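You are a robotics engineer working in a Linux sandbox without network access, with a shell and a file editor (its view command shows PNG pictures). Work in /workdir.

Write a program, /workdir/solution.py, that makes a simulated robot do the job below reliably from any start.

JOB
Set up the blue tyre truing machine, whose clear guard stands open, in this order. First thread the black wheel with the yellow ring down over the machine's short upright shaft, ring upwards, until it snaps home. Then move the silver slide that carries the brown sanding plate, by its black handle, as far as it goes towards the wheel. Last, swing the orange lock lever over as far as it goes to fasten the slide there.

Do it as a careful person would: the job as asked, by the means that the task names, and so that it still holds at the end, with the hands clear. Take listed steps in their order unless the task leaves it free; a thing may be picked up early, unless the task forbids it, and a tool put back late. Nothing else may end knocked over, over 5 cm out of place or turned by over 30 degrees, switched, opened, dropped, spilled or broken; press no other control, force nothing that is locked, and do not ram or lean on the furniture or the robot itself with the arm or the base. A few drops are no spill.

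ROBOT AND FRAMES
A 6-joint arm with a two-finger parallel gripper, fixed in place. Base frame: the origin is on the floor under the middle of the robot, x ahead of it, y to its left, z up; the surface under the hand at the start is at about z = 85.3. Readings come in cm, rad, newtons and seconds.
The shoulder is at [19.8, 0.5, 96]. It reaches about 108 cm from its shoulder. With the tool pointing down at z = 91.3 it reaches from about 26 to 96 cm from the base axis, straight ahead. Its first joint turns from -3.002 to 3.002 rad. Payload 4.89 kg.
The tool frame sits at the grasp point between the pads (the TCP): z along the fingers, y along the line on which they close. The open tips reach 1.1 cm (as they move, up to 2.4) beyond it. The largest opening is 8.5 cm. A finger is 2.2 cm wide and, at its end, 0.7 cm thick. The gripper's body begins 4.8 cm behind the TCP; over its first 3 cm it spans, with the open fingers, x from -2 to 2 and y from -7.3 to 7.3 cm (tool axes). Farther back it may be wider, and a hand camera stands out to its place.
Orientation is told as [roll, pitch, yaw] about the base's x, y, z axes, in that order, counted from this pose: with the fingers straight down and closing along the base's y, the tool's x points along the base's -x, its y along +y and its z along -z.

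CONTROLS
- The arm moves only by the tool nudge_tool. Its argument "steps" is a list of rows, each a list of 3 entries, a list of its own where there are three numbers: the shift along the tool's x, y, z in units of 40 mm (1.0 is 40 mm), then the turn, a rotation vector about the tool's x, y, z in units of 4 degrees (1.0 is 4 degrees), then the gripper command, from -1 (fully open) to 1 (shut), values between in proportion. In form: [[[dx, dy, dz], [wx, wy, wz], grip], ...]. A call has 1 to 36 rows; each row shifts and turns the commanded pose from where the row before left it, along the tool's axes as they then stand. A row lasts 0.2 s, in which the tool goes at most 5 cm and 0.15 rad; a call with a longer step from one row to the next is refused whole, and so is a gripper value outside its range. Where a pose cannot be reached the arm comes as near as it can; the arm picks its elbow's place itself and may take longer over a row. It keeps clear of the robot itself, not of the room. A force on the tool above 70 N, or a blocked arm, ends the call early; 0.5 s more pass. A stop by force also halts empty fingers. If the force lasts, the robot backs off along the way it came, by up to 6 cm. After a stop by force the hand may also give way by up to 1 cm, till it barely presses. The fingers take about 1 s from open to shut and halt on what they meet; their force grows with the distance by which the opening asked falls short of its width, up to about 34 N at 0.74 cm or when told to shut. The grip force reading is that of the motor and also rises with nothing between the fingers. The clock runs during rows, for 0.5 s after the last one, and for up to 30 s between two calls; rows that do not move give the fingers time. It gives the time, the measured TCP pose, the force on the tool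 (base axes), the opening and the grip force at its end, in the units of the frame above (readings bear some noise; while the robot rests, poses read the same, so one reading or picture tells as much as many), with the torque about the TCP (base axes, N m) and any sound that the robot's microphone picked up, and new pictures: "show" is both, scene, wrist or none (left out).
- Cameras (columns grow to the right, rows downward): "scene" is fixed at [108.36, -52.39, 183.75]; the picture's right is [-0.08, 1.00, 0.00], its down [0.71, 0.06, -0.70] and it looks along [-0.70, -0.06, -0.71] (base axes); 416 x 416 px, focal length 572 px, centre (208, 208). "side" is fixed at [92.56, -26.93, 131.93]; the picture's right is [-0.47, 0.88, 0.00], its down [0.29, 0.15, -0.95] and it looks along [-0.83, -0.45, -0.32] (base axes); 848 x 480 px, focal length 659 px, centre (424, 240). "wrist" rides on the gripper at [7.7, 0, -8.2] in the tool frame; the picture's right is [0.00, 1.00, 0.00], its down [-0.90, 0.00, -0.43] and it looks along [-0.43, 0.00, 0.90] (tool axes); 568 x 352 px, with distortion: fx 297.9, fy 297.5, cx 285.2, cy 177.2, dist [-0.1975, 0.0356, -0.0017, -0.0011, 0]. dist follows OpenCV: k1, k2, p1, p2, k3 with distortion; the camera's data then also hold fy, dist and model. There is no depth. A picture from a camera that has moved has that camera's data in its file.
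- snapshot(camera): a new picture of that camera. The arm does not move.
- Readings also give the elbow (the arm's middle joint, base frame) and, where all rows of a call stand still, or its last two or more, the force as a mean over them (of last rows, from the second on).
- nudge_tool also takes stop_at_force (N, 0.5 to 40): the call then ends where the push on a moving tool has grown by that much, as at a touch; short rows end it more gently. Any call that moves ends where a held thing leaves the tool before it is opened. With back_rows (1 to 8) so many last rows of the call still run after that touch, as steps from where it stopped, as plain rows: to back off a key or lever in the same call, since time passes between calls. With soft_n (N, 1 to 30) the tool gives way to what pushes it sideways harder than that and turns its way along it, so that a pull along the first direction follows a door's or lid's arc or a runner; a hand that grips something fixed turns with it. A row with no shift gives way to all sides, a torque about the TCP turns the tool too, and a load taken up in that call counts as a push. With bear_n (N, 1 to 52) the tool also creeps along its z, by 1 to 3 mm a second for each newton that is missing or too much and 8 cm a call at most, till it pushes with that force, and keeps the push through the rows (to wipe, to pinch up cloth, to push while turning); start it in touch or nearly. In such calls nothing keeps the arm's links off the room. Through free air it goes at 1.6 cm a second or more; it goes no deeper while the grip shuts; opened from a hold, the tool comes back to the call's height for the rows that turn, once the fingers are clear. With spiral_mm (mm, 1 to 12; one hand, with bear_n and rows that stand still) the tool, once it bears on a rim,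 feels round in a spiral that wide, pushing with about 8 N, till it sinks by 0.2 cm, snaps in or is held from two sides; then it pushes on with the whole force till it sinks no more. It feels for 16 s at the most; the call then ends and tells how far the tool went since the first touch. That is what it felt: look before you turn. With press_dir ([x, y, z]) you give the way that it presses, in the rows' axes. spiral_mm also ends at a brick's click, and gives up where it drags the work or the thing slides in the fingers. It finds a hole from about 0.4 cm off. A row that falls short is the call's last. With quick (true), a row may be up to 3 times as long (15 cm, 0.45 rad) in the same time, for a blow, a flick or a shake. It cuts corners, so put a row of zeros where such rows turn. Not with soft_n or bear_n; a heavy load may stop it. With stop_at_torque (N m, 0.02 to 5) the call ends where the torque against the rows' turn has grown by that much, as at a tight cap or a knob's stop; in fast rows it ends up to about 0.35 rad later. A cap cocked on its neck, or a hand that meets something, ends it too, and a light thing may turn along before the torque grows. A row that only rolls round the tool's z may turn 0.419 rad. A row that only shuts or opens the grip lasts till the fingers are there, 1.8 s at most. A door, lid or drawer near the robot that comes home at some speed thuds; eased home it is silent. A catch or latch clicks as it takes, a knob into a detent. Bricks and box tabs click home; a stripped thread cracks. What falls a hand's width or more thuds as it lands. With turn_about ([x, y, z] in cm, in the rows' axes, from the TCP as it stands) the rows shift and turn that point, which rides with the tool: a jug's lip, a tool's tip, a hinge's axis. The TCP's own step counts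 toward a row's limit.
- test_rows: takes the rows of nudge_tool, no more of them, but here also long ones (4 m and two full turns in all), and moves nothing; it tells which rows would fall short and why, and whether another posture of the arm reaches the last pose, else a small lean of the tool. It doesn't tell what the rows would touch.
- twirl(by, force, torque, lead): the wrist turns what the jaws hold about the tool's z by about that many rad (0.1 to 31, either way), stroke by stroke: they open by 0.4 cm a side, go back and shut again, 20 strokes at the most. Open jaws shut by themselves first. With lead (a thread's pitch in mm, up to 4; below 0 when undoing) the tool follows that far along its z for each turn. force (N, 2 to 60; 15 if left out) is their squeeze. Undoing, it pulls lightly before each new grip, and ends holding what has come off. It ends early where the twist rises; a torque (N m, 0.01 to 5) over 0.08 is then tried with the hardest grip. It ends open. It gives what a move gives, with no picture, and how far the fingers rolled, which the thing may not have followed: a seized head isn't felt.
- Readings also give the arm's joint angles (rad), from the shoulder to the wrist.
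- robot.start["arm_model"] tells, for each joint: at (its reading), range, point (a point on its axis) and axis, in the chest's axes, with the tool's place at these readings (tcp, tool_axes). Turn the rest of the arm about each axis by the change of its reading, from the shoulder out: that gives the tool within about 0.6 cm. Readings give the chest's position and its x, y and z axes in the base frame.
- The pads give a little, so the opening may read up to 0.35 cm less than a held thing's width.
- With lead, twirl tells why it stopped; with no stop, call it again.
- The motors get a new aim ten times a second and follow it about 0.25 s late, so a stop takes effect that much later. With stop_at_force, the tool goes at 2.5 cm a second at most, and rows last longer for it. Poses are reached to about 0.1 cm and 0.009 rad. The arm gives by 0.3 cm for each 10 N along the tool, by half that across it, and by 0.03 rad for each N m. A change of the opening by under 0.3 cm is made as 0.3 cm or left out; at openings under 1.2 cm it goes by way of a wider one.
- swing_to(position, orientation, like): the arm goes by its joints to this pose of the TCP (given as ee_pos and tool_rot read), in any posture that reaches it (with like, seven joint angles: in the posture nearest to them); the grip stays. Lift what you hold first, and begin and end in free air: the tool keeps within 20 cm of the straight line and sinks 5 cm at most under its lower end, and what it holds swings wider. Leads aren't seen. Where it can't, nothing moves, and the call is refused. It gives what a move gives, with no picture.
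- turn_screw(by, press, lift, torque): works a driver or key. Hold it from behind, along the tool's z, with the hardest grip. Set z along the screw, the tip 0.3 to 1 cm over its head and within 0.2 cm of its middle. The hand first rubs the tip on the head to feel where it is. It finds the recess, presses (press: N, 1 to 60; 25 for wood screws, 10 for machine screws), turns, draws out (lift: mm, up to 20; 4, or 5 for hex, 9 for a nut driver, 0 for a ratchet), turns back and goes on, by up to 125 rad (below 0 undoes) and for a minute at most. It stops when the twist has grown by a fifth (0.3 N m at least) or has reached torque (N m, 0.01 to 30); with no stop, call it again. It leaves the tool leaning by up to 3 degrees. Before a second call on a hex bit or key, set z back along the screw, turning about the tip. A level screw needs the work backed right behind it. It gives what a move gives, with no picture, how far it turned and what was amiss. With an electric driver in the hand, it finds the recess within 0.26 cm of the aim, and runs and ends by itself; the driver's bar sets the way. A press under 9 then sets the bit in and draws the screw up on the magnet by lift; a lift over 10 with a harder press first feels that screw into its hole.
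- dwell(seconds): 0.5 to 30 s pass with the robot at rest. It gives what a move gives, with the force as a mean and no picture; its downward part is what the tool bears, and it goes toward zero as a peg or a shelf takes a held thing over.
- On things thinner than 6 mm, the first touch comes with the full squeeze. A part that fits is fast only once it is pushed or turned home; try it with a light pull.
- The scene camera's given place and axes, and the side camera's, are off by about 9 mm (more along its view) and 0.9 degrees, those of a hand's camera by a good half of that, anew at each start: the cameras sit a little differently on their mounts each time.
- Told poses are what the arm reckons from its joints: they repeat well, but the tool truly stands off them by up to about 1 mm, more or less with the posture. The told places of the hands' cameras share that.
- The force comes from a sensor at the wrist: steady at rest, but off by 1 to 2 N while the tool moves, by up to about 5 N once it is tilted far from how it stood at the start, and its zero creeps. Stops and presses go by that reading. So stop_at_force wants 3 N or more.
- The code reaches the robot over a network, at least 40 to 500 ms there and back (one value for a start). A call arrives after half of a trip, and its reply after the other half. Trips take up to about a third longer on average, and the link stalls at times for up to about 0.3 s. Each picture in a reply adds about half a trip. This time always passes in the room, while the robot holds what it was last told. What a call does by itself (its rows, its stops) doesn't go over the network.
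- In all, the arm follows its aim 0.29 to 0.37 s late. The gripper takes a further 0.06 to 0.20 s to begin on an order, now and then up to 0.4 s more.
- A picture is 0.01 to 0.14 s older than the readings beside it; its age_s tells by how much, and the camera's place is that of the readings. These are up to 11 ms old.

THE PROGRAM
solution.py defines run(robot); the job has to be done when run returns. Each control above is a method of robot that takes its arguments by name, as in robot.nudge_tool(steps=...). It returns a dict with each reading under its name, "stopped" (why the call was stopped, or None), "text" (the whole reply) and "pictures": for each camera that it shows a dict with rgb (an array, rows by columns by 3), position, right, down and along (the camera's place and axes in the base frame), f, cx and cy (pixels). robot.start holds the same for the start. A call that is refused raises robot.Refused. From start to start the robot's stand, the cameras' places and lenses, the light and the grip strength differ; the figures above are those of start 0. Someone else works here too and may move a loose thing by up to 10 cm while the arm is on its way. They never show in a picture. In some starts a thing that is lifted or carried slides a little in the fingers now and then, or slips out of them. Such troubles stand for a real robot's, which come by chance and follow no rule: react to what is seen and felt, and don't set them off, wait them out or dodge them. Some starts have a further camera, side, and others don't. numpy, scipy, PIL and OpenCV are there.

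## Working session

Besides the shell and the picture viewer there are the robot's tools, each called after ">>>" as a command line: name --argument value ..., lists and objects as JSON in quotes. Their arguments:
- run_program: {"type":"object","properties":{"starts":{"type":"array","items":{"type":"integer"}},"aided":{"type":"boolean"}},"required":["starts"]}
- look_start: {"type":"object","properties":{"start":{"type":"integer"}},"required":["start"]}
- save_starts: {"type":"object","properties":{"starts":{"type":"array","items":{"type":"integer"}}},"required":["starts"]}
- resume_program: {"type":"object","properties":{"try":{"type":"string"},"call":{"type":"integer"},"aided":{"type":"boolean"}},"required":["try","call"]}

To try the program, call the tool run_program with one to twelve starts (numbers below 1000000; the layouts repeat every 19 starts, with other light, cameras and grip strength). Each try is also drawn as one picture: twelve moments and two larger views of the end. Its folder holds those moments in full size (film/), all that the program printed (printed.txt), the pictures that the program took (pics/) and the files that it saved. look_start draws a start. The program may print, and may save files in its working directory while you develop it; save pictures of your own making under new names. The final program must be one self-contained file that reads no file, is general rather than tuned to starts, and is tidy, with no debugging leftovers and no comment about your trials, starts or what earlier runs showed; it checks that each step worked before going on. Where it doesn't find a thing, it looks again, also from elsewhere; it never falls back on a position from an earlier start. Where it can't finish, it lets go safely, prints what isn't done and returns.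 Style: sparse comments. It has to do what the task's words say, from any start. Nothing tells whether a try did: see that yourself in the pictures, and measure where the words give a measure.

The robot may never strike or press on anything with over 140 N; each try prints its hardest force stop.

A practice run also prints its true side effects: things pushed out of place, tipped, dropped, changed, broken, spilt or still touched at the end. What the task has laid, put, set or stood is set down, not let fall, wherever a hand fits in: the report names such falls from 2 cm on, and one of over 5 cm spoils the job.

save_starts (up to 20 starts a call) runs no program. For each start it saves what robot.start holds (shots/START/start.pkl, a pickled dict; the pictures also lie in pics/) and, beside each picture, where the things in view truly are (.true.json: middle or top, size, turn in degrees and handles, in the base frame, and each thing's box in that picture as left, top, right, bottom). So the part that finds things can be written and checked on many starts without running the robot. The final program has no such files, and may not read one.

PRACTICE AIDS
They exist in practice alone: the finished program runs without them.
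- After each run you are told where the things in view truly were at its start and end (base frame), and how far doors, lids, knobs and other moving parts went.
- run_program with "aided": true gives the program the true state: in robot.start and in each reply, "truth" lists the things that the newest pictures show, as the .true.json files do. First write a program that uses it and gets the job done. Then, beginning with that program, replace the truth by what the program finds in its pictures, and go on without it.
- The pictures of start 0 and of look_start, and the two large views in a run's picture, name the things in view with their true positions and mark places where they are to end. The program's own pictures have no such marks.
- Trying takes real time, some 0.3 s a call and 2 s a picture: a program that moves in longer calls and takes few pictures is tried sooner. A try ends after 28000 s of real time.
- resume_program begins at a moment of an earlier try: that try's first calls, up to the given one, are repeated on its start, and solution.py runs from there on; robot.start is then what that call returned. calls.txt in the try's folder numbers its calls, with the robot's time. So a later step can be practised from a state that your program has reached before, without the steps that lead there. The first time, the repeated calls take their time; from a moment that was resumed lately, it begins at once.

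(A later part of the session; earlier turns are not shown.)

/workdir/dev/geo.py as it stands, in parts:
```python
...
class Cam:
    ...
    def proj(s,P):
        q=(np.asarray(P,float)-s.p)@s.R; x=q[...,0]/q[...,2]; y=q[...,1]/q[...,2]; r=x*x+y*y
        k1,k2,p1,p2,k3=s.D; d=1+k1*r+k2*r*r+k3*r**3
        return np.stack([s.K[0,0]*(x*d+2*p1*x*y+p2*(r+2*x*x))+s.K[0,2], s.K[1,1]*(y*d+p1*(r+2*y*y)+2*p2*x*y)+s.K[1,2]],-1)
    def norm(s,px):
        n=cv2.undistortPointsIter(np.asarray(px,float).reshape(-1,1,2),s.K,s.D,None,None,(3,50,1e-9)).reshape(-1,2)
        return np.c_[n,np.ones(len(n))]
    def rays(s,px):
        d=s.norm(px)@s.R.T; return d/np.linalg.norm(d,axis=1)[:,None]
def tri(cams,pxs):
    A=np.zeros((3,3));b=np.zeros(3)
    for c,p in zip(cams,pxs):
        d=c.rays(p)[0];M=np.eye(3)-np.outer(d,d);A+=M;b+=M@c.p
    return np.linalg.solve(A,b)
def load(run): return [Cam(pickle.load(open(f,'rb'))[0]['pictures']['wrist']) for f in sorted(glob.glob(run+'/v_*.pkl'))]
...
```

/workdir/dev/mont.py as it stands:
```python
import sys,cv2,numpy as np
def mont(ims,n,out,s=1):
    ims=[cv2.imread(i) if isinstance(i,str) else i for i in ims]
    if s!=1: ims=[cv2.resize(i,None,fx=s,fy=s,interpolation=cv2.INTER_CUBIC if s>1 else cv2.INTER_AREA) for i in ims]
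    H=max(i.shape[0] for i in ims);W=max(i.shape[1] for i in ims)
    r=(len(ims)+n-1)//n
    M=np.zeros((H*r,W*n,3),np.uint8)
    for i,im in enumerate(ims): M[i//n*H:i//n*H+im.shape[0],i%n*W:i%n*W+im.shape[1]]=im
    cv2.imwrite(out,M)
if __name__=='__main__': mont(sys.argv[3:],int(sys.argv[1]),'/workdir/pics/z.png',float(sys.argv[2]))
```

View /workdir/pics/z.png

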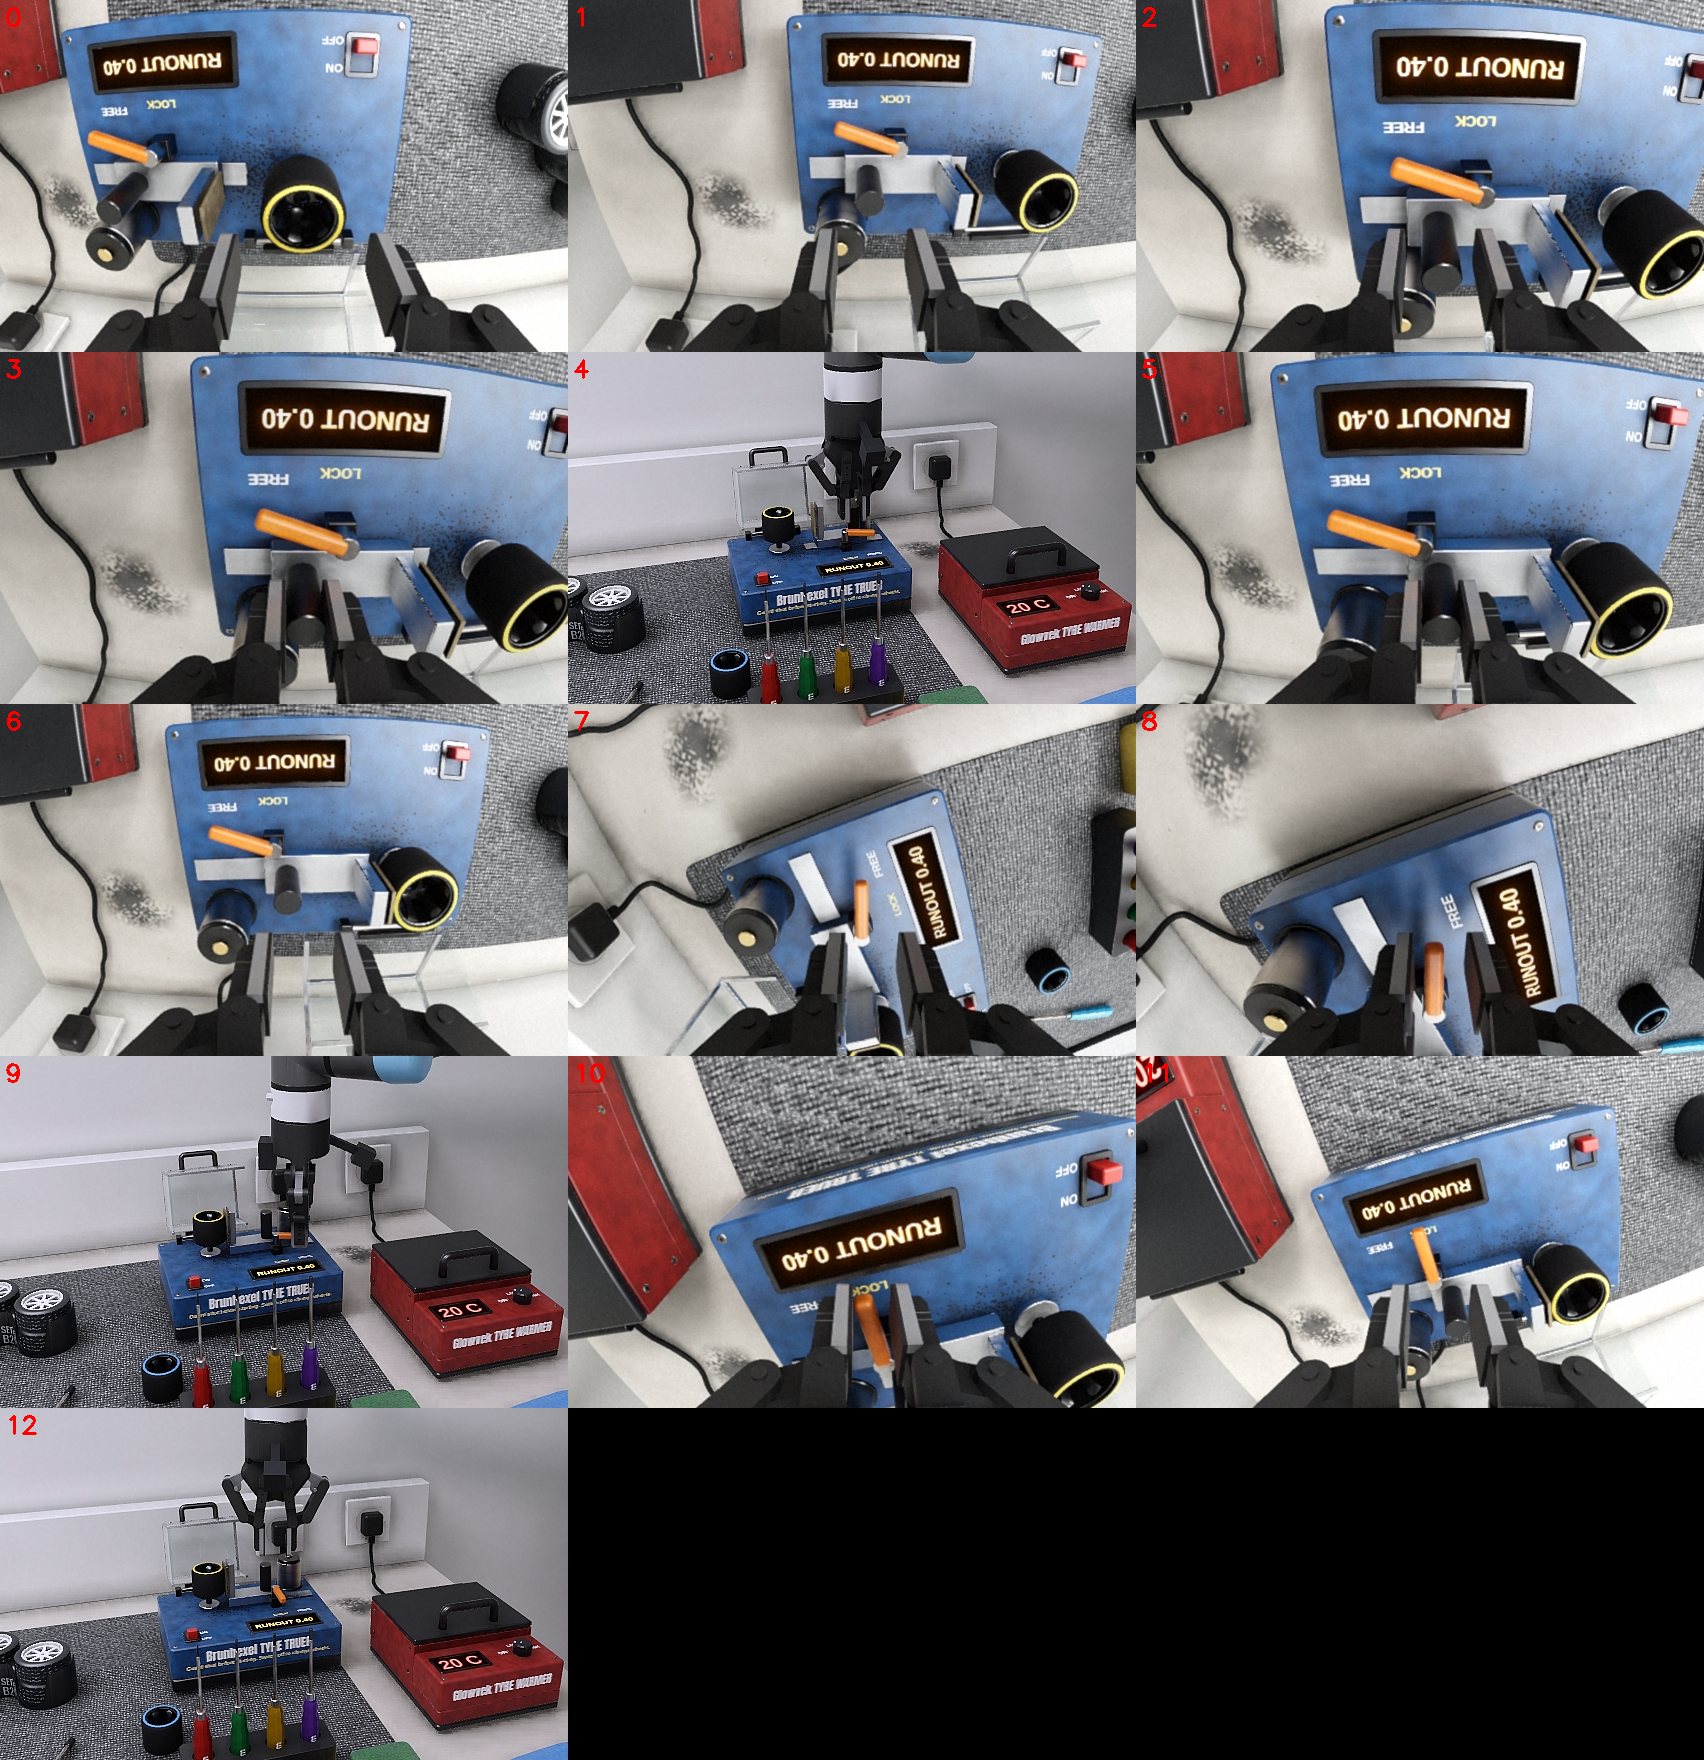

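```bash
cd /workdir/dev; cat > k1.py <<'EOF'
from geo import *
S={s:pickle.load(open(f'../shots/{s}/start.pkl','rb')) for s in range(19)}
obs={0:(376,180),2:(333,160),4:(355,108),9:(223,181),13:(102,101),14:(252,125)}
cs=[Cam(S[s]['pictures']['scene']) for s in obs]
X=tri(cs,list(obs.values()));print('pole foot',X,[np.round(c.proj(X)-p) for c,p in zip(cs,obs.values())])
class Kin:
    def __init__(s,st):
        m=st['arm_model'];s.q0=np.array(m['at']);s.o=np.array(st['chest position']);s.pt=np.array(m['point'])+s.o;s.ax=np.array(m['axis']);s.tcp=np.array(m['tcp'])+s.o;s.R=np.array(m['tool_axes']).T
    def fk(s,q):
        R=np.eye(3);t=np.zeros(3);P=[]
        for p,a,d in zip(s.pt,s.ax,q-s.q0):
            P.append(R@p+t);r=Rot.from_rotvec(a*d).as_matrix();t=t+R@(p-r@p);R=R@r
        return R@s.tcp+t,R@s.R,np.array(P)
if __name__=='__main__':
    k=Kin(S[17])
    for s in (0,9,13):
        p,R,P=k.fk(np.array(S[s]['joint angles']));print(p,S[s]['ee_pos'],np.round(R,3).tolist())
    np.set_printoptions(precision=1,suppress=True)
    a=k.q0;b=np.array([-1.4,0,0,1.3,1.3,1.571,-1.4])
    for t in np.linspace(0,1,11):
        p,R,P=k.fk(a+t*(b-a));print(t.round(1),p,P[1],P[3],P[4],P[6])
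EOF
python3 k1.py; python3 -c "
from mont import *
mont(['../runs/005_start0/film/00_0s.png' if 0 else __import__('glob').glob('../runs/005_start0/film/00*')[0],'../shots/9/pics/000_side.png','../shots/13/pics/000_side.png','../shots/15/pics/000_side.png'],2,'../pics/z.png')"
```

```text
pole foot [ -5.40768287 -17.46759305  82.3737417 ] [array([-0.,  1.]), array([  3., -10.]), array([-3., 18.]), array([-0., -6.]), array([0., 1.]), array([-1., -1.])]
[ 21.53613286 -54.97633477 115.26948606] [21.54, -54.99, 115.28] [[-1.0, -0.0, -0.0], [-0.0, 1.0, -0.0], [0.0, -0.0, -1.0]]
[ 54.03349614 -26.16331481 117.90067078] [54.05, -26.17, 117.87] [[-1.0, -0.002, 0.001], [-0.002, 1.0, -0.004], [-0.001, -0.004, -1.0]]
[  3.0919814  -47.67171848 116.18280297] [3.15, -47.68, 116.12] [[-1.0, 0.002, -0.003], [0.002, 1.0, -0.001], [0.003, -0.001, -1.0]]
0.0 [ -4.5 -38.5 123.9] [-7.8 -1.1 96. ] [  8.4 -40.2 109.6] [  8.9 -47.5 148.1] [ -4.5 -38.5 138.1]
0.1 [-13.8 -26.1 129.4] [-7.4  3.1 96. ] [ -3.3 -37.1 114.5] [ -3.7 -38.6 153.6] [-13.8 -26.  143.6]
0.2 [-16.4 -11.7 133.8] [-5.9  7.  96. ] [-12.7 -30.4 119.1] [-10.6 -26.7 158. ] [-16.4 -11.6 148. ]
0.3 [-12.3   1.5 137. ] [-3.2 10.2 96. ] [-18.7 -21.3 123.3] [-11.2 -14.6 161.2] [-12.3   1.6 151.2]
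0.4 [ -2.6  10.8 138.9] [ 0.3 12.5 96. ] [-20.6 -11.4 127.2] [ -6.5  -4.9 163.2] [ -2.6  10.8 153.1]
0.5 [ 10.2  14.  139.6] [ 4.3 13.7 96. ] [-18.7  -2.4 130.5] [  1.8   0.2 163.8] [ 10.2  14.  153.8]
0.6 [ 23.2  10.4 139. ] [ 8.5 13.6 96. ] [-13.9   4.3 133.3] [ 11.1  -0.2 163.2] [ 23.2  10.5 153.2]
0.7 [ 33.5   0.6 137.1] [12.4 12.2 96. ] [ -7.4   7.9 135.6] [ 18.7  -5.9 161.3] [ 33.5   0.6 151.3]
0.8 [ 38.4 -13.7 134.1] [15.8  9.7 96. ] [ -0.9   7.9 137.2] [ 22.4 -15.5 158.3] [ 38.4 -13.7 148.3]
0.9 [ 36.5 -29.9 129.9] [18.3  6.3 96. ] [  4.2   5.  138.2] [ 20.6 -26.8 154.1] [ 36.5 -29.9 144.1]
1.0 [ 27.3 -44.8 124.8] [19.6  2.3 96. ] [  6.7   0.1 138.5] [ 13.1 -37.1 149. ] [ 27.3 -44.8 139. ]
```

View /workdir/pics/z.png

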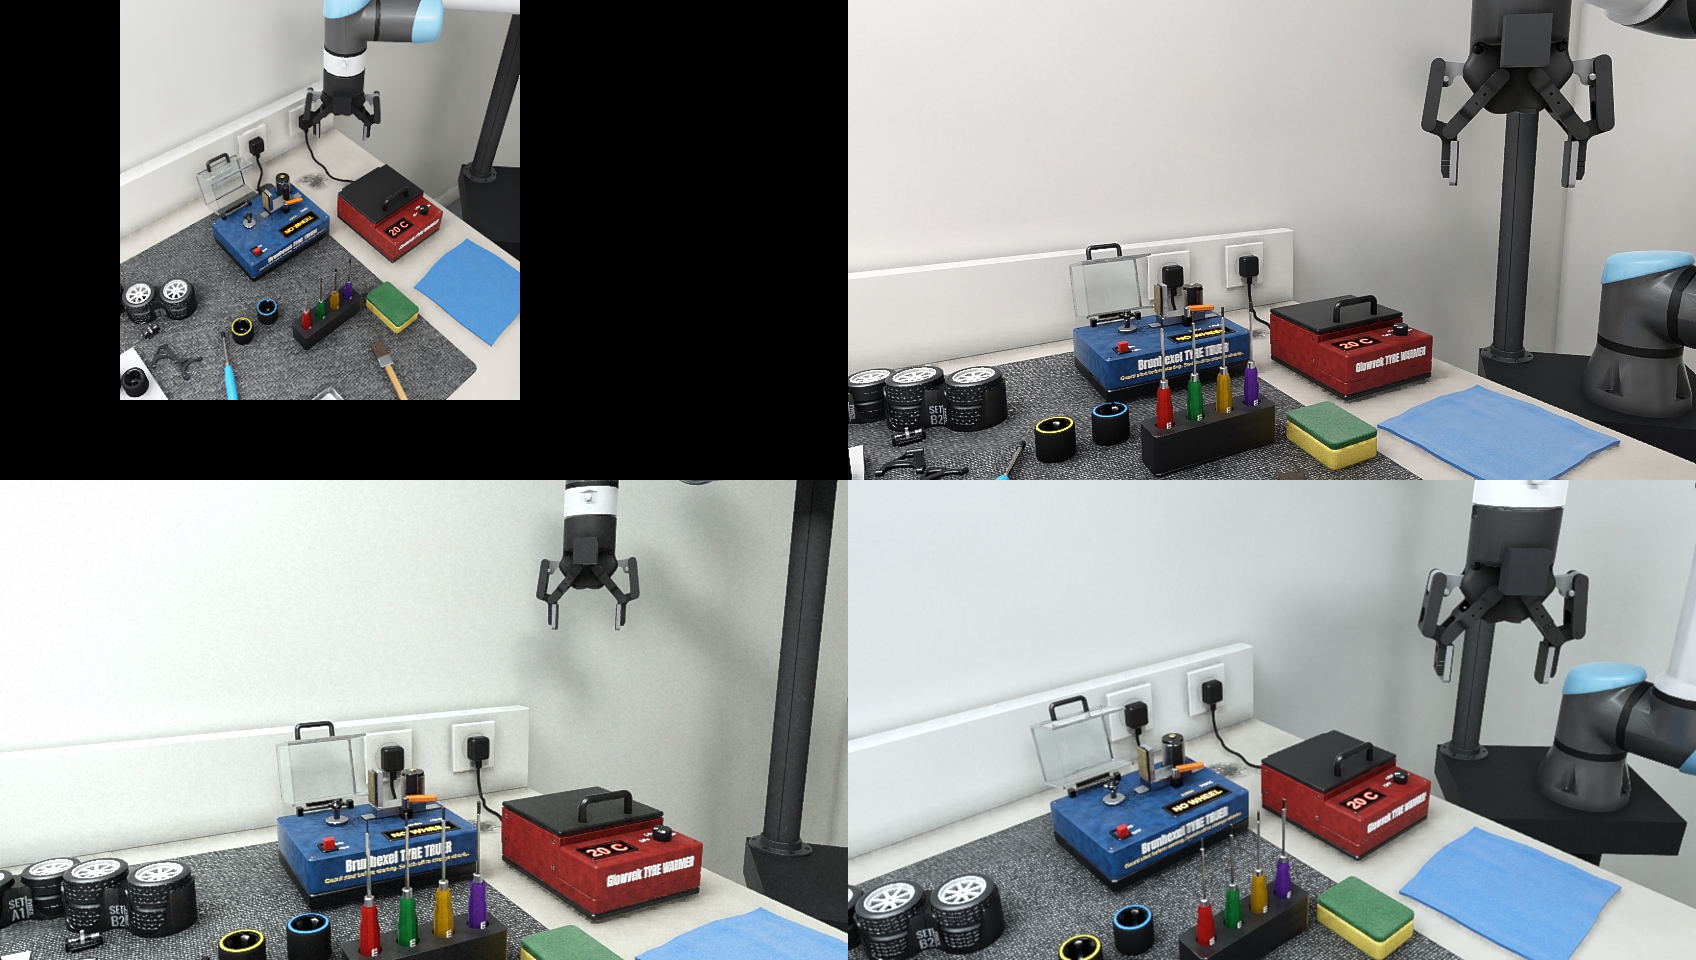

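```bash
cd /workdir/dev; cat > k2.py <<'EOF'
from geo import *
np.set_printoptions(precision=1,suppress=True)
S={s:pickle.load(open(f'../shots/{s}/start.pkl','rb')) for s in range(19)}
for s,o in {13:dict(scene=(102,101),side=(790,370)),9:dict(scene=(223,181),side=(657,357)),15:None,0:dict(scene=(376,180),side=(820,385))}.items():
    if o:
        cs=[Cam(S[s]['pictures'][k]) for k in o];X=tri(cs,list(o.values()));print(s,X,[c.proj(X)-p for c,p in zip(cs,o.values())])
c=Cam(S[17]['pictures']['side']);d=c.rays((597,250))[0];print(c.p+d*(81-c.p[2])/d[2])
c=Cam(S[13]['pictures']['scene'])
for p in [(40,110),(330,35),(400,20)]:
    d=c.rays(p)[0];print(c.p+d*(0-c.p[2])/d[2])
EOF
python3 k2.py; python3 -c "
from mont import *
mont(['../shots/13/pics/000_scene.png','../shots/13/pics/000_wrist.png','../shots/8/pics/000_scene.png','../shots/5/pics/000_wrist.png'],2,'../pics/z.png',1.3)"
```

```text
13 [ -6.9 -15.1  80.4] [array([ 0. , -0.3]), array([-0.3,  0.3])]
9 [ -5.1 -17.4  80.6] [array([ 0.3, -1. ]), array([-1. ,  1.6])]
0 [ -7.4 -16.5  81.3] [array([ 1.4, -0.6]), array([-2.9,  0.7])]
[ -7.1 -16.9  81. ]
[-82.5  50.    0. ]
[ 40.3 149.9   0. ]
[ 75.7 175.5   0. ]
```

View /workdir/pics/z.png

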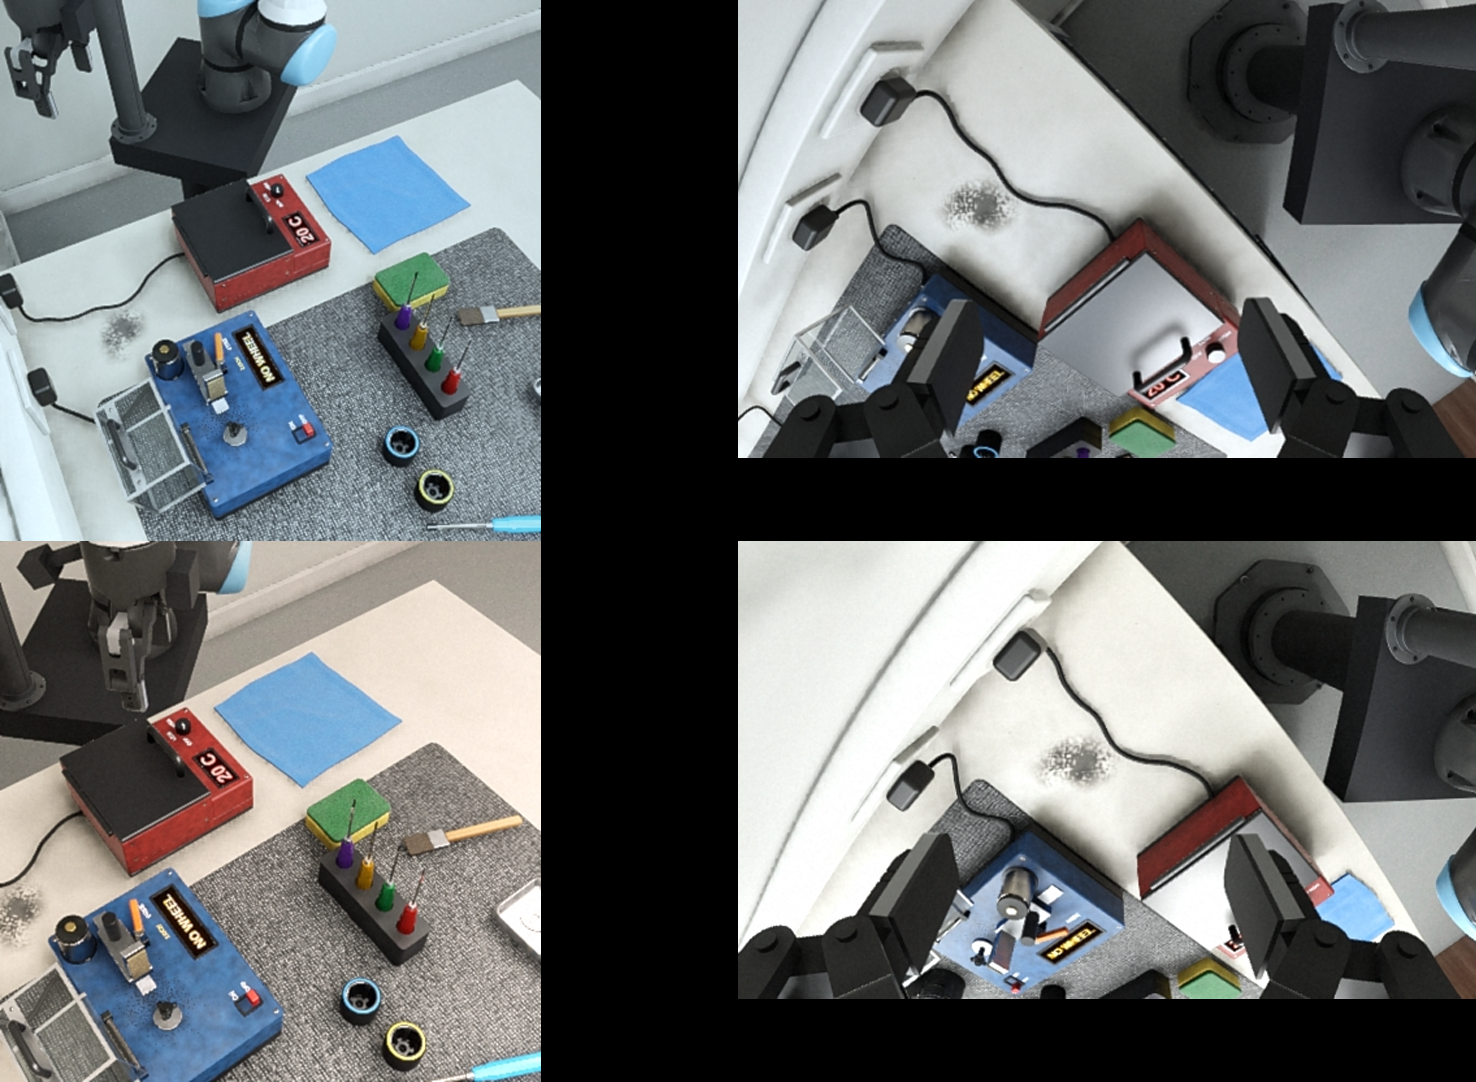

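>>> save_starts --starts '[19,20,21,22,23,24,25,26,27,28,29,30,31,32,33,34,35,36,37,38]'

```text
shots/19: start.pkl, pics/000_scene.true.json, pics/000_wrist.true.json, pics/000_side.true.json
shots/20: start.pkl, pics/000_scene.true.json, pics/000_wrist.true.json, pics/000_side.true.json
shots/21: start.pkl, pics/000_scene.true.json, pics/000_wrist.true.json, pics/000_side.true.json
shots/22: start.pkl, pics/000_scene.true.json, pics/000_wrist.true.json, pics/000_side.true.json
shots/23: start.pkl, pics/000_scene.true.json, pics/000_wrist.true.json, pics/000_side.true.json
shots/24: start.pkl, pics/000_scene.true.json, pics/000_wrist.true.json, pics/000_side.true.json
shots/25: start.pkl, pics/000_scene.true.json, pics/000_wrist.true.json, pics/000_side.true.json
shots/26: start.pkl, pics/000_scene.true.json, pics/000_wrist.true.json, pics/000_side.true.json
shots/27: start.pkl, pics/000_scene.true.json, pics/000_wrist.true.json, pics/000_side.true.json
shots/28: start.pkl, pics/000_scene.true.json, pics/000_wrist.true.json, pics/000_side.true.json
shots/29: start.pkl, pics/000_scene.true.json, pics/000_wrist.true.json, pics/000_side.true.json
shots/30: start.pkl, pics/000_scene.true.json, pics/000_wrist.true.json, pics/000_side.true.json
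shots/31: start.pkl, pics/000_scene.true.json, pics/000_wrist.true.json, pics/000_side.true.json
shots/32: start.pkl, pics/000_scene.true.json, pics/000_wrist.true.json, pics/000_side.true.json
shots/33: start.pkl, pics/000_scene.true.json, pics/000_wrist.true.json, pics/000_side.true.json
shots/34: start.pkl, pics/000_scene.true.json, pics/000_wrist.true.json, pics/000_side.true.json
shots/35: start.pkl, pics/000_scene.true.json, pics/000_wrist.true.json, pics/000_side.true.json
shots/36: start.pkl, pics/000_scene.true.json, pics/000_wrist.true.json, pics/000_side.true.json
shots/37: start.pkl, pics/000_scene.true.json, pics/000_wrist.true.json, pics/000_side.true.json
shots/38: start.pkl, pics/000_scene.true.json, pics/000_wrist.true.json, pics/000_side.true.json
```

```bash
cd /workdir/dev; cat > p1_head.py <<'EOF'
"""Set up the tyre truer: wheel onto the shaft, slide up to the wheel, lock lever over.

Lengths are in cm. The machine's frame has its origin in the middle of the top face,
x along the slide towards the shaft, y towards the display and z up.
"""
import cv2
import numpy as np
from scipy.ndimage import gaussian_filter1d, map_coordinates
from scipy.optimize import least_squares
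from scipy.spatial.transform import Rotation

UP = np.array([0.0, 0.0, 1.0])
BENCH_GUESS = 85.3

BOX_HEIGHT = 6.5
SHAFT = np.array([4.5, -2.0, 0.0])
SHAFT_TOP = 3.0
SEATED_TOP = 5.7
HANDLE = np.array([-6.0, -2.0, 0.0])
SLIDE_TRAVEL = 2.6
PIVOT = np.array([-4.2, 0.2, 0.0])
LEVER_HEIGHT = 2.55
LEVER_FREE, LEVER_LOCKED = np.radians(160), np.radians(90)

WHEEL_RADIUS, WHEEL_HEIGHT, RING_RADIUS = 2.15, 3.6, 1.96


class GiveUp(Exception):
    """The job cannot be carried on."""


def unit(v):
    return v / np.linalg.norm(v, axis=-1, keepdims=True)


def turn(rotvec):
    return Rotation.from_rotvec(rotvec).as_matrix()


def rotvec(matrix):
    return Rotation.from_matrix(matrix).as_rotvec()


def heading(angle):
    angle = np.asarray(angle, float)
    return np.stack([np.cos(angle), np.sin(angle), np.zeros_like(angle)], -1)


def bearing(v):
    return np.arctan2(v[1], v[0])


def wrap(angle):
    return (angle + np.pi) % (2 * np.pi) - np.pi


def tool_down(side, lean=0.0):
    """Fingers down, camera on that side; a positive lean tips the hand's top to that side."""
    x = heading(side)
    return np.column_stack([x, np.cross(-UP, x), -UP]) @ turn([0, -lean, 0])


EOF
cat > p2_view.py <<'EOF'
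# ---------------------------------------------------------------- pictures

class View:
    """A colour-balanced picture with its camera; mount corrects the camera's told pose."""

    def __init__(self, picture, mount=np.zeros(6)):
        rgb = picture["rgb"].astype(np.float32)
        flat = rgb[::3, ::3].reshape(-1, 3)
        top, low = flat.max(1), flat.min(1)
        grey = flat[(top - low < 0.2 * top) & (top > 50) & (top < 245)]
        if len(grey) > 200:
            rgb /= np.median(grey / grey.mean(1, keepdims=True), axis=0)
        self.rgb = rgb
        self.r, self.g, self.b = cv2.split(rgb)
        axes = np.column_stack([picture["right"], picture["down"], picture["along"]])
        self.told_axes = Rotation.from_matrix(axes).as_matrix()
        self.told_eye = np.array(picture["position"], float)
        self.focal = np.array([picture["f"], picture.get("fy", picture["f"])])
        self.centre = np.array([picture["cx"], picture["cy"]])
        self.dist = np.array(picture.get("dist", np.zeros(5)), float)
        self.remount(mount)

    def remount(self, mount):
        self.eye = self.told_eye + self.told_axes @ mount[:3]
        self.axes = self.told_axes @ turn(mount[3:])

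    def project(self, points):
        q = (points - self.eye) @ self.axes
        depth = np.maximum(q[..., 2], 1e-3)
        x, y = q[..., 0] / depth, q[..., 1] / depth
        k1, k2, p1, p2, k3 = self.dist
        rr = np.minimum(x * x + y * y, 3.0)
        radial = 1 + rr * (k1 + rr * (k2 + rr * k3))
        xd = x * radial + 2 * p1 * x * y + p2 * (rr + 2 * x * x)
        yd = y * radial + p1 * (rr + 2 * y * y) + 2 * p2 * x * y
        return np.stack([xd, yd], -1) * self.focal + self.centre

    def inside(self, pixels, margin=2):
        size = np.array(self.r.shape[::-1])
        return ((pixels >= margin) & (pixels <= size - 1 - margin)).all(-1)

    def sample(self, image, points, outside=0.0):
        return self.read(image, self.project(points), outside)

    @staticmethod
    def read(image, pixels, outside=0.0):
        return map_coordinates(image, [pixels[..., 1], pixels[..., 0]], order=1, cval=outside)

    def blue(self):
        return np.clip(((self.b - self.r) / (self.b + self.r + 30) - 0.04) / 0.14, 0, 1)

    def yellow(self):
        warm = np.minimum(self.r, 1.1 * self.g)
        pure = np.clip((self.g / (self.r + 1) - 0.72) / 0.1, 0, 1)
        return pure * np.clip(((warm - self.b) / (warm + 40) - 0.08) / 0.2, 0, 1)

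    def orange(self):
        strong = np.clip(((self.r - self.b) / (self.r + 40) - 0.15) / 0.2, 0, 1)
        hue = (self.g - self.b) / (np.abs(self.r - self.b) + 1)
        return strong * np.clip((0.33 - np.abs(hue - 0.48)) / 0.1, 0, 1)

    def red(self):
        return np.clip(((self.r - np.maximum(self.g, self.b)) / (self.r + 40) - 0.15) / 0.2, 0, 1)

    def dark(self):
        level = np.percentile(self.b[::4, ::4], 70)
        return np.clip((0.45 - self.b / level) / 0.2, 0, 1)


def plane_grid(middle, reach, step):
    ticks = np.arange(-round(reach / step), round(reach / step) + 1) * step
    x, y = np.meshgrid(ticks, ticks)
    return np.stack([x, y, np.zeros_like(x)], -1) + middle


def correlate(image, kernel):
    return cv2.filter2D(image, -1, kernel.astype(np.float32), borderType=cv2.BORDER_CONSTANT)


def share(mask):
    return mask / max(mask.sum(), 1)


EOF
cat > p3_coarse.py <<'EOF'
# ---------------------------------------------------------------- finding the machine

class Machine:
    def __init__(self, origin, yaw):
        self.origin, self.yaw = np.array(origin, float), yaw
        self.axes = turn(UP * yaw)
        self.front = yaw + np.pi / 2
        self.bench = self.origin[2] - BOX_HEIGHT

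    def world(self, local):
        return np.asarray(local, float) @ self.axes.T + self.origin

    def local(self, world):
        return (world - self.origin) @ self.axes


def spot_machine(view, middle, reach, yaws=np.radians(np.arange(0, 360, 6))):
    """Best match of the top face's colour layout at the height of middle: (score, Machine)."""
    step = 0.5
    grid = plane_grid(middle, reach, step)
    blue, dark = view.sample(view.blue(), grid), view.sample(view.dark(), grid)
    lever = cv2.dilate(view.sample(view.orange(), grid + UP * LEVER_HEIGHT), np.ones((3, 3)))
    switch = cv2.dilate(view.sample(view.red(), grid + UP), np.ones((3, 3)))
    best = (-np.inf, None)
    for yaw in yaws:
        x, y, _ = np.moveaxis(plane_grid(np.zeros(3), 16, step) @ turn(UP * yaw), -1, 0)

        def patch(cx, cy, half_x, half_y):
            return (np.abs(x - cx) < half_x) & (np.abs(y - cy) < half_y)

        top, display = patch(0, 0, 11, 8), patch(-4, 5.2, 4.8, 1.6)
        paint = top & ~display & ~patch(-5, -4, 6.5, 5)
        border = patch(0, 0, 13, 10) & ~top
        score = (correlate(blue, share(paint) - 0.6 * share(display) - 0.6 * share(border))
                 + 0.4 * correlate(dark, share(display) - share(paint))
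                 + 0.25 * correlate(lever, share(patch(-6.3, 1.0, 1.2, 0.5)))
                 + 0.25 * correlate(switch, share(patch(8, 6, 0.6, 0.6))))
        peak = np.unravel_index(np.argmax(score), score.shape)
        if score[peak] > best[0]:
            best = (float(score[peak]), Machine(grid[peak], yaw))
    return best


def spot_ring(view, middle, reach):
    """Best match of a level yellow ring at the height of middle: (score, centre)."""
    step = 0.2
    grid = plane_grid(middle, reach, step)
    yellow = view.sample(view.yellow(), grid)
    x, y, _ = np.moveaxis(plane_grid(np.zeros(3), 3.4, step), -1, 0)
    radius = np.hypot(x, y)
    band = np.abs(radius - RING_RADIUS) < 0.15
    sector = np.floor(np.arctan2(y, x) / (np.pi / 4)) % 8
    wide = cv2.dilate(yellow, np.ones((3, 3)))
    arcs = np.sort([correlate(wide, share(band & (sector == k))) for k in range(8)], axis=0)
    clutter = correlate(yellow, share(radius < 1.2) + share((radius > 2.7) & (radius < 3.4)))
    score = 0.8 * arcs[1:5].mean(0) + 0.2 * correlate(yellow, share(band)) - 1.5 * clutter
    peak = np.unravel_index(np.argmax(score), score.shape)
    return float(score[peak]), grid[peak]


EOF
cat > t1.py <<'EOF'
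import pickle,time,json
exec(''.join(open(f).read() for f in ('p1_head.py','p2_view.py','p3_coarse.py')))
np.set_printoptions(precision=1,suppress=True)
for s in range(39):
    d=pickle.load(open(f'../shots/{s}/start.pkl','rb'));o=f'{s:2d} '
    t=time.time()
    for c,p in d['pictures'].items():
        v=View(p);sc,m=spot_machine(v,np.array([0,0,91.8]),110)
        w,q=spot_ring(v,np.r_[30,-68,88.9],50)
        o+=f'|{c[:2]} {sc:.2f} {m.origin[:2]} {np.degrees(wrap(m.yaw)):.0f} w {w:.2f} {q[:2]} '
    print(o,round(time.time()-t,1))
EOF
python3 t1.py
```

```text
 0 |sc 1.32 [ 25.  -70.5] -42 w 0.98 [ 50.8 -72.8] |wr 1.09 [ 25.5 -69. ] -42 w 0.09 [  70.  -116.4] |si 1.40 [ 24.5 -69.5] -42 w 0.95 [ 50.6 -71.6]  13.6
 1 |sc 1.39 [ 32. -72.] -42 w 0.99 [ 57.6 -74.2] |wr 1.01 [ 39. -32.] -168 w 0.27 [ 57.6 -72.4] |si 1.37 [ 31. -71.] -42 w 0.99 [ 57.2 -73. ]  12.6
 2 |sc 1.35 [ 31.  -66.5] -42 w 0.90 [ 55.6 -67.8] |wr 0.92 [ 35.5 -23.5] -144 w 0.34 [ 53.2 -68.8] |si 1.34 [ 29. -65.] -42 w 0.88 [ 54.8 -67.4]  13.0
 3 |sc 1.38 [ 23. -72.] -42 w 0.81 [ 49.2 -73.6] |wr 1.08 [ 24.5 -68. ] -48 w 0.34 [ 50.  -70.2] |si 1.35 [ 26.5 -68.5] -42 w 0.97 [ 52.2 -70.8]  13.1
 4 |sc 1.36 [ 29.  -68.5] -42 w 0.88 [ 56.4 -70.8] |wr 1.10 [ 32. -70.] -42 w 0.04 [ 54.4 -54.8] |si 1.38 [ 31.5 -71.5] -42 w 0.95 [ 57.8 -73.8]  12.4
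 5 |sc 1.32 [ 26.  -67.5] -42 w 0.87 [ 53.2 -69.8] |wr 1.04 [ 28.  -67.5] -42 w 0.34 [ 32.6 -63.6] |si 1.35 [ 27. -68.] -42 w 0.99 [ 53.8 -70.2]  12.6
 6 |sc 1.41 [ 26.5 -69.5] -42 w 0.99 [ 52.2 -72. ] |wr 0.87 [ 30.5 -25. ] -126 w 0.03 [ 26.8 -62.4] |si 1.32 [ 24.5 -70. ] -42 w 0.96 [ 50.6 -72.6]  12.2
 7 |sc 1.44 [ 32.  -68.5] -42 w 0.79 [ 57.6 -70.4] |wr 0.86 [ 36. -27.] -168 w 0.07 [ 34.8 -66.8] |si 1.34 [ 32. -69.] -42 w 0.82 [ 58.2 -71.2]  13.2
 8 |sc 1.45 [ 27. -67.] -42 w 0.82 [ 53.4 -69.4] |wr 1.12 [ 28.5 -66. ] -42 w 0.07 [ 42.  -39.8] |si 1.31 [ 28.5 -64.5] -42 w 0.96 [ 54.  -66.8]  14.1
 9 |sc 1.32 [ 26.5 -69.5] -42 w 0.69 [ 51.2 -71.4] |wr 0.47 [84.5 34.5] 156 w 0.31 [ 43.2 -38.6] |si 1.26 [ 24.5 -70. ] -42 w 0.91 [ 50.6 -72.2]  14.4
10 |sc 1.34 [ 32.5 -71. ] -42 w 0.67 [ 58.4 -72.4] |wr 1.22 [ 30.5 -71. ] -48 w 0.23 [ 44.2 -45.2] |si 1.21 [ 30. -72.] -42 w 0.71 [ 56.8 -73.8]  15.2
11 |sc 1.42 [ 31.5 -66. ] -42 w 0.52 [ 56.4 -67.8] |wr 0.97 [ 35. -29.] 174 w 0.53 [ 54.6 -69.6] |si 1.35 [ 28.5 -66.5] -42 w 0.97 [ 54.8 -69. ]  14.9
12 |sc 1.42 [ 25.5 -70.5] -42 w 0.94 [ 52.  -72.6] |wr 0.96 [ 30.5 -32. ] 168 w 0.55 [ 51.8 -72.6] |si 1.37 [ 25.5 -70.5] -42 w 0.24 [ 50.8 -72.2]  15.2
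13 |sc 1.38 [ 32.5 -68. ] -48 w 0.71 [ 58.8 -70.8] |wr 0.82 [ 33.5 -27.5] -66 w 0.02 [ 38.2 -65. ] |si 1.30 [ 32.5 -70. ] -42 w 0.97 [ 58.6 -72. ]  14.0
14 |sc 1.37 [ 29.5 -66.5] -42 w 0.96 [ 55.4 -68.2] |wr 0.64 [ 37.5 -24. ] 54 w 0.58 [ 54.2 -68.2] |si 1.40 [ 27.  -67.5] -42 w 0.99 [ 53.2 -69.4]  13.8
15 |sc 1.09 [ 31. -69.] -48 w 0.92 [ 57.4 -71.6] |wr 0.71 [ 40.5 -26.5] 48 w 0.78 [ 57.4 -71.6] |si 1.29 [ 33.  -70.5] -42 w 0.89 [ 58.2 -72.4]  13.6
16 |sc 1.45 [ 28. -66.] -42 w 0.69 [ 53.8 -68. ] |wr 1.06 [ 28.  -65.5] -42 w 0.11 [ 41.2 -40. ] |si 1.34 [ 28. -67.] -42 w 0.86 [ 54. -70.]  14.4
17 |sc 1.38 [ 27. -67.] -42 w 0.67 [ 53.  -69.4] |wr 0.96 [ 27.5 -24.5] 0 w 0.16 [ 53.6 -69.4] |si 1.38 [ 28.5 -67. ] -42 w 0.38 [ 54. -69.]  14.7
18 |sc 1.34 [ 28.5 -64.5] -42 w 0.96 [ 54.2 -67. ] |wr 0.62 [ 46.5 -26.5] 138 w 0.32 [ 54.8 -67.6] |si 1.30 [ 28.  -66.5] -42 w 0.80 [ 53.6 -68.4]  14.5
19 |sc 1.40 [ 25.  -69.5] -42 w 0.89 [ 50.8 -71.8] |wr 1.19 [ 25.5 -68.5] -42 w 0.70 [ 51.  -70.6] |si 1.34 [ 25.  -70.5] -42 w 0.91 [ 51. -73.]  12.7
20 |sc 1.48 [ 32.5 -71. ] -42 w 0.87 [ 58.4 -73. ] |wr 1.20 [ 31. -69.] -42 w 0.27 [ 44.2 -43.8] |si 1.36 [ 33.5 -69.5] -42 w 0.92 [ 58.8 -71.4]  14.5
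21 |sc 1.35 [ 26.5 -64.5] -42 w 0.88 [ 52.2 -66.6] |wr 0.99 [ 33.5 -28. ] -180 w 0.44 [ 53.  -68.4] |si 1.36 [ 28.5 -67. ] -42 w 0.95 [ 54.2 -69.2]  14.0
22 |sc 1.35 [ 23.5 -70.5] -42 w 0.81 [ 49.6 -72.4] |wr 0.83 [ 34.  -30.5] 120 w 0.01 [ 15.4 -56. ] |si 1.32 [ 23.5 -71. ] -42 w 0.96 [ 50.4 -72.8]  15.7
23 |sc 1.34 [ 33.5 -69. ] -42 w 0.91 [ 58.8 -71.2] |wr 0.74 [ 43. -34.] 96 w 0.71 [ 56.6 -70.8] |si 1.29 [ 34. -70.] -42 w 0.74 [ 59.  -71.8]  14.0
24 |sc 1.46 [ 27. -66.] -42 w 0.51 [ 53.4 -68.2] |wr 0.95 [ 28.5 -67. ] -42 w 0.05 [ 33.6 -63.8] |si 1.35 [ 28.5 -68. ] -42 w 0.93 [ 54.2 -69.6]  15.1
25 |sc 1.44 [ 24. -70.] -42 w 0.90 [ 50. -72.] |wr 0.87 [ 30.5 -24.5] -126 w 0.40 [ 50.6 -71.4] |si 1.42 [ 25.5 -70.5] -42 w 0.10 [ 19.  -61.8]  15.4
26 |sc 1.45 [ 31. -71.] -42 w 0.91 [ 57.  -73.2] |wr 0.98 [ 31.5 -25.5] -48 w 0.21 [ 34.2 -66.6] |si 1.44 [ 32.5 -70.5] -42 w 0.96 [ 58.6 -72.8]  16.5
27 |sc 1.32 [ 27.5 -66.5] -42 w 0.93 [ 53.4 -68. ] |wr 1.05 [ 27.5 -66. ] -48 w 0.20 [ 41.2 -40.2] |si 1.33 [ 29.5 -65. ] -42 w 0.97 [ 54.8 -67.2]  15.6
28 |sc 1.34 [ 20.5 -70.5] -42 w 0.89 [ 47.4 -72.4] |wr 0.81 [ 25.  -70.5] -48 w 0.32 [ 51.4 -72.8] |si 1.35 [ 22. -69.] -48 w 0.48 [ 49.4 -71.6]  15.3
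29 |sc 1.44 [ 33.5 -70.5] -42 w 0.98 [ 59.4 -72.4] |wr 0.80 [ 43.5 -34. ] 102 w 0.66 [ 57.4 -71.6] |si 1.46 [ 31.5 -70.5] -42 w 0.31 [ 57.  -72.4]  16.0
30 |sc 1.37 [ 31. -64.] -42 w 0.97 [ 56.  -66.6] |wr 0.90 [ 33.5 -27.5] -180 w 0.14 [ 52.4 -68.4] |si 1.41 [ 29.  -66.5] -42 w 0.25 [ 54.2 -68.6]  14.6
31 |sc 1.45 [ 21.5 -68.5] -42 w 0.86 [ 48.2 -71.2] |wr 0.72 [ 36. -31.] 114 w 0.30 [ 50.8 -71.4] |si 1.33 [ 22.5 -71. ] -42 w 0.89 [ 49.4 -72.8]  13.5
32 |sc 1.34 [ 35.5 -67.5] -42 w 0.91 [ 60.4 -69.4] |wr 0.78 [ 42.5 -30.5] 102 w 0.16 [ 49.4 -37.8] |si 1.50 [ 31.5 -70. ] -42 w 0.50 [ 57.4 -72.2]  14.1
33 |sc 1.38 [ 29.5 -64.5] -42 w 0.85 [ 55.4 -66.8] |wr 0.88 [ 27.5 -66.5] -42 w 0.30 [ 31.6 -62.8] |si 1.29 [ 24.5 -66. ] -42 w 0.95 [ 52.4 -68. ]  13.4
34 |sc 1.43 [ 32.  -70.5] -42 w 0.94 [ 57.6 -72.6] |wr 0.91 [ 31.  -69.5] -48 w 0.07 [ 34.6 -63.2] |si 1.39 [ 31. -69.] -42 w 0.98 [ 57.  -71.2]  13.5
35 |sc 1.30 [ 30.  -65.5] -42 w 0.86 [ 55.2 -67.6] |wr 0.50 [82.5 46. ] 138 w 0.00 [ -20. -118.] |si 1.25 [ 24.  -68.5] -42 w 0.75 [ 51.4 -70.2]  13.4
36 |sc 1.39 [ 27.  -68.5] -42 w 0.99 [ 54.4 -70.6] |wr 0.94 [ 32. -27.] 162 w 0.60 [ 53.2 -69. ] |si 1.43 [ 27.  -66.5] -42 w 0.60 [ 53.  -68.4]  12.4
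37 |sc 1.42 [ 29.  -66.5] -42 w 0.89 [ 55.2 -68.4] |wr 1.20 [ 28.5 -66.5] -42 w 0.54 [ 54.6 -68.8] |si 1.42 [ 28.  -66.5] -42 w 0.49 [ 53.8 -68.4]  12.5
38 |sc 1.46 [ 24.5 -70. ] -42 w 0.84 [ 50.2 -72.2] |wr 0.92 [ 21.5 -24.5] 0 w 0.05 [  3.  -73.6] |si 1.37 [ 25.5 -70.5] -42 w 0.40 [ 51.  -72.2]  13.8
```

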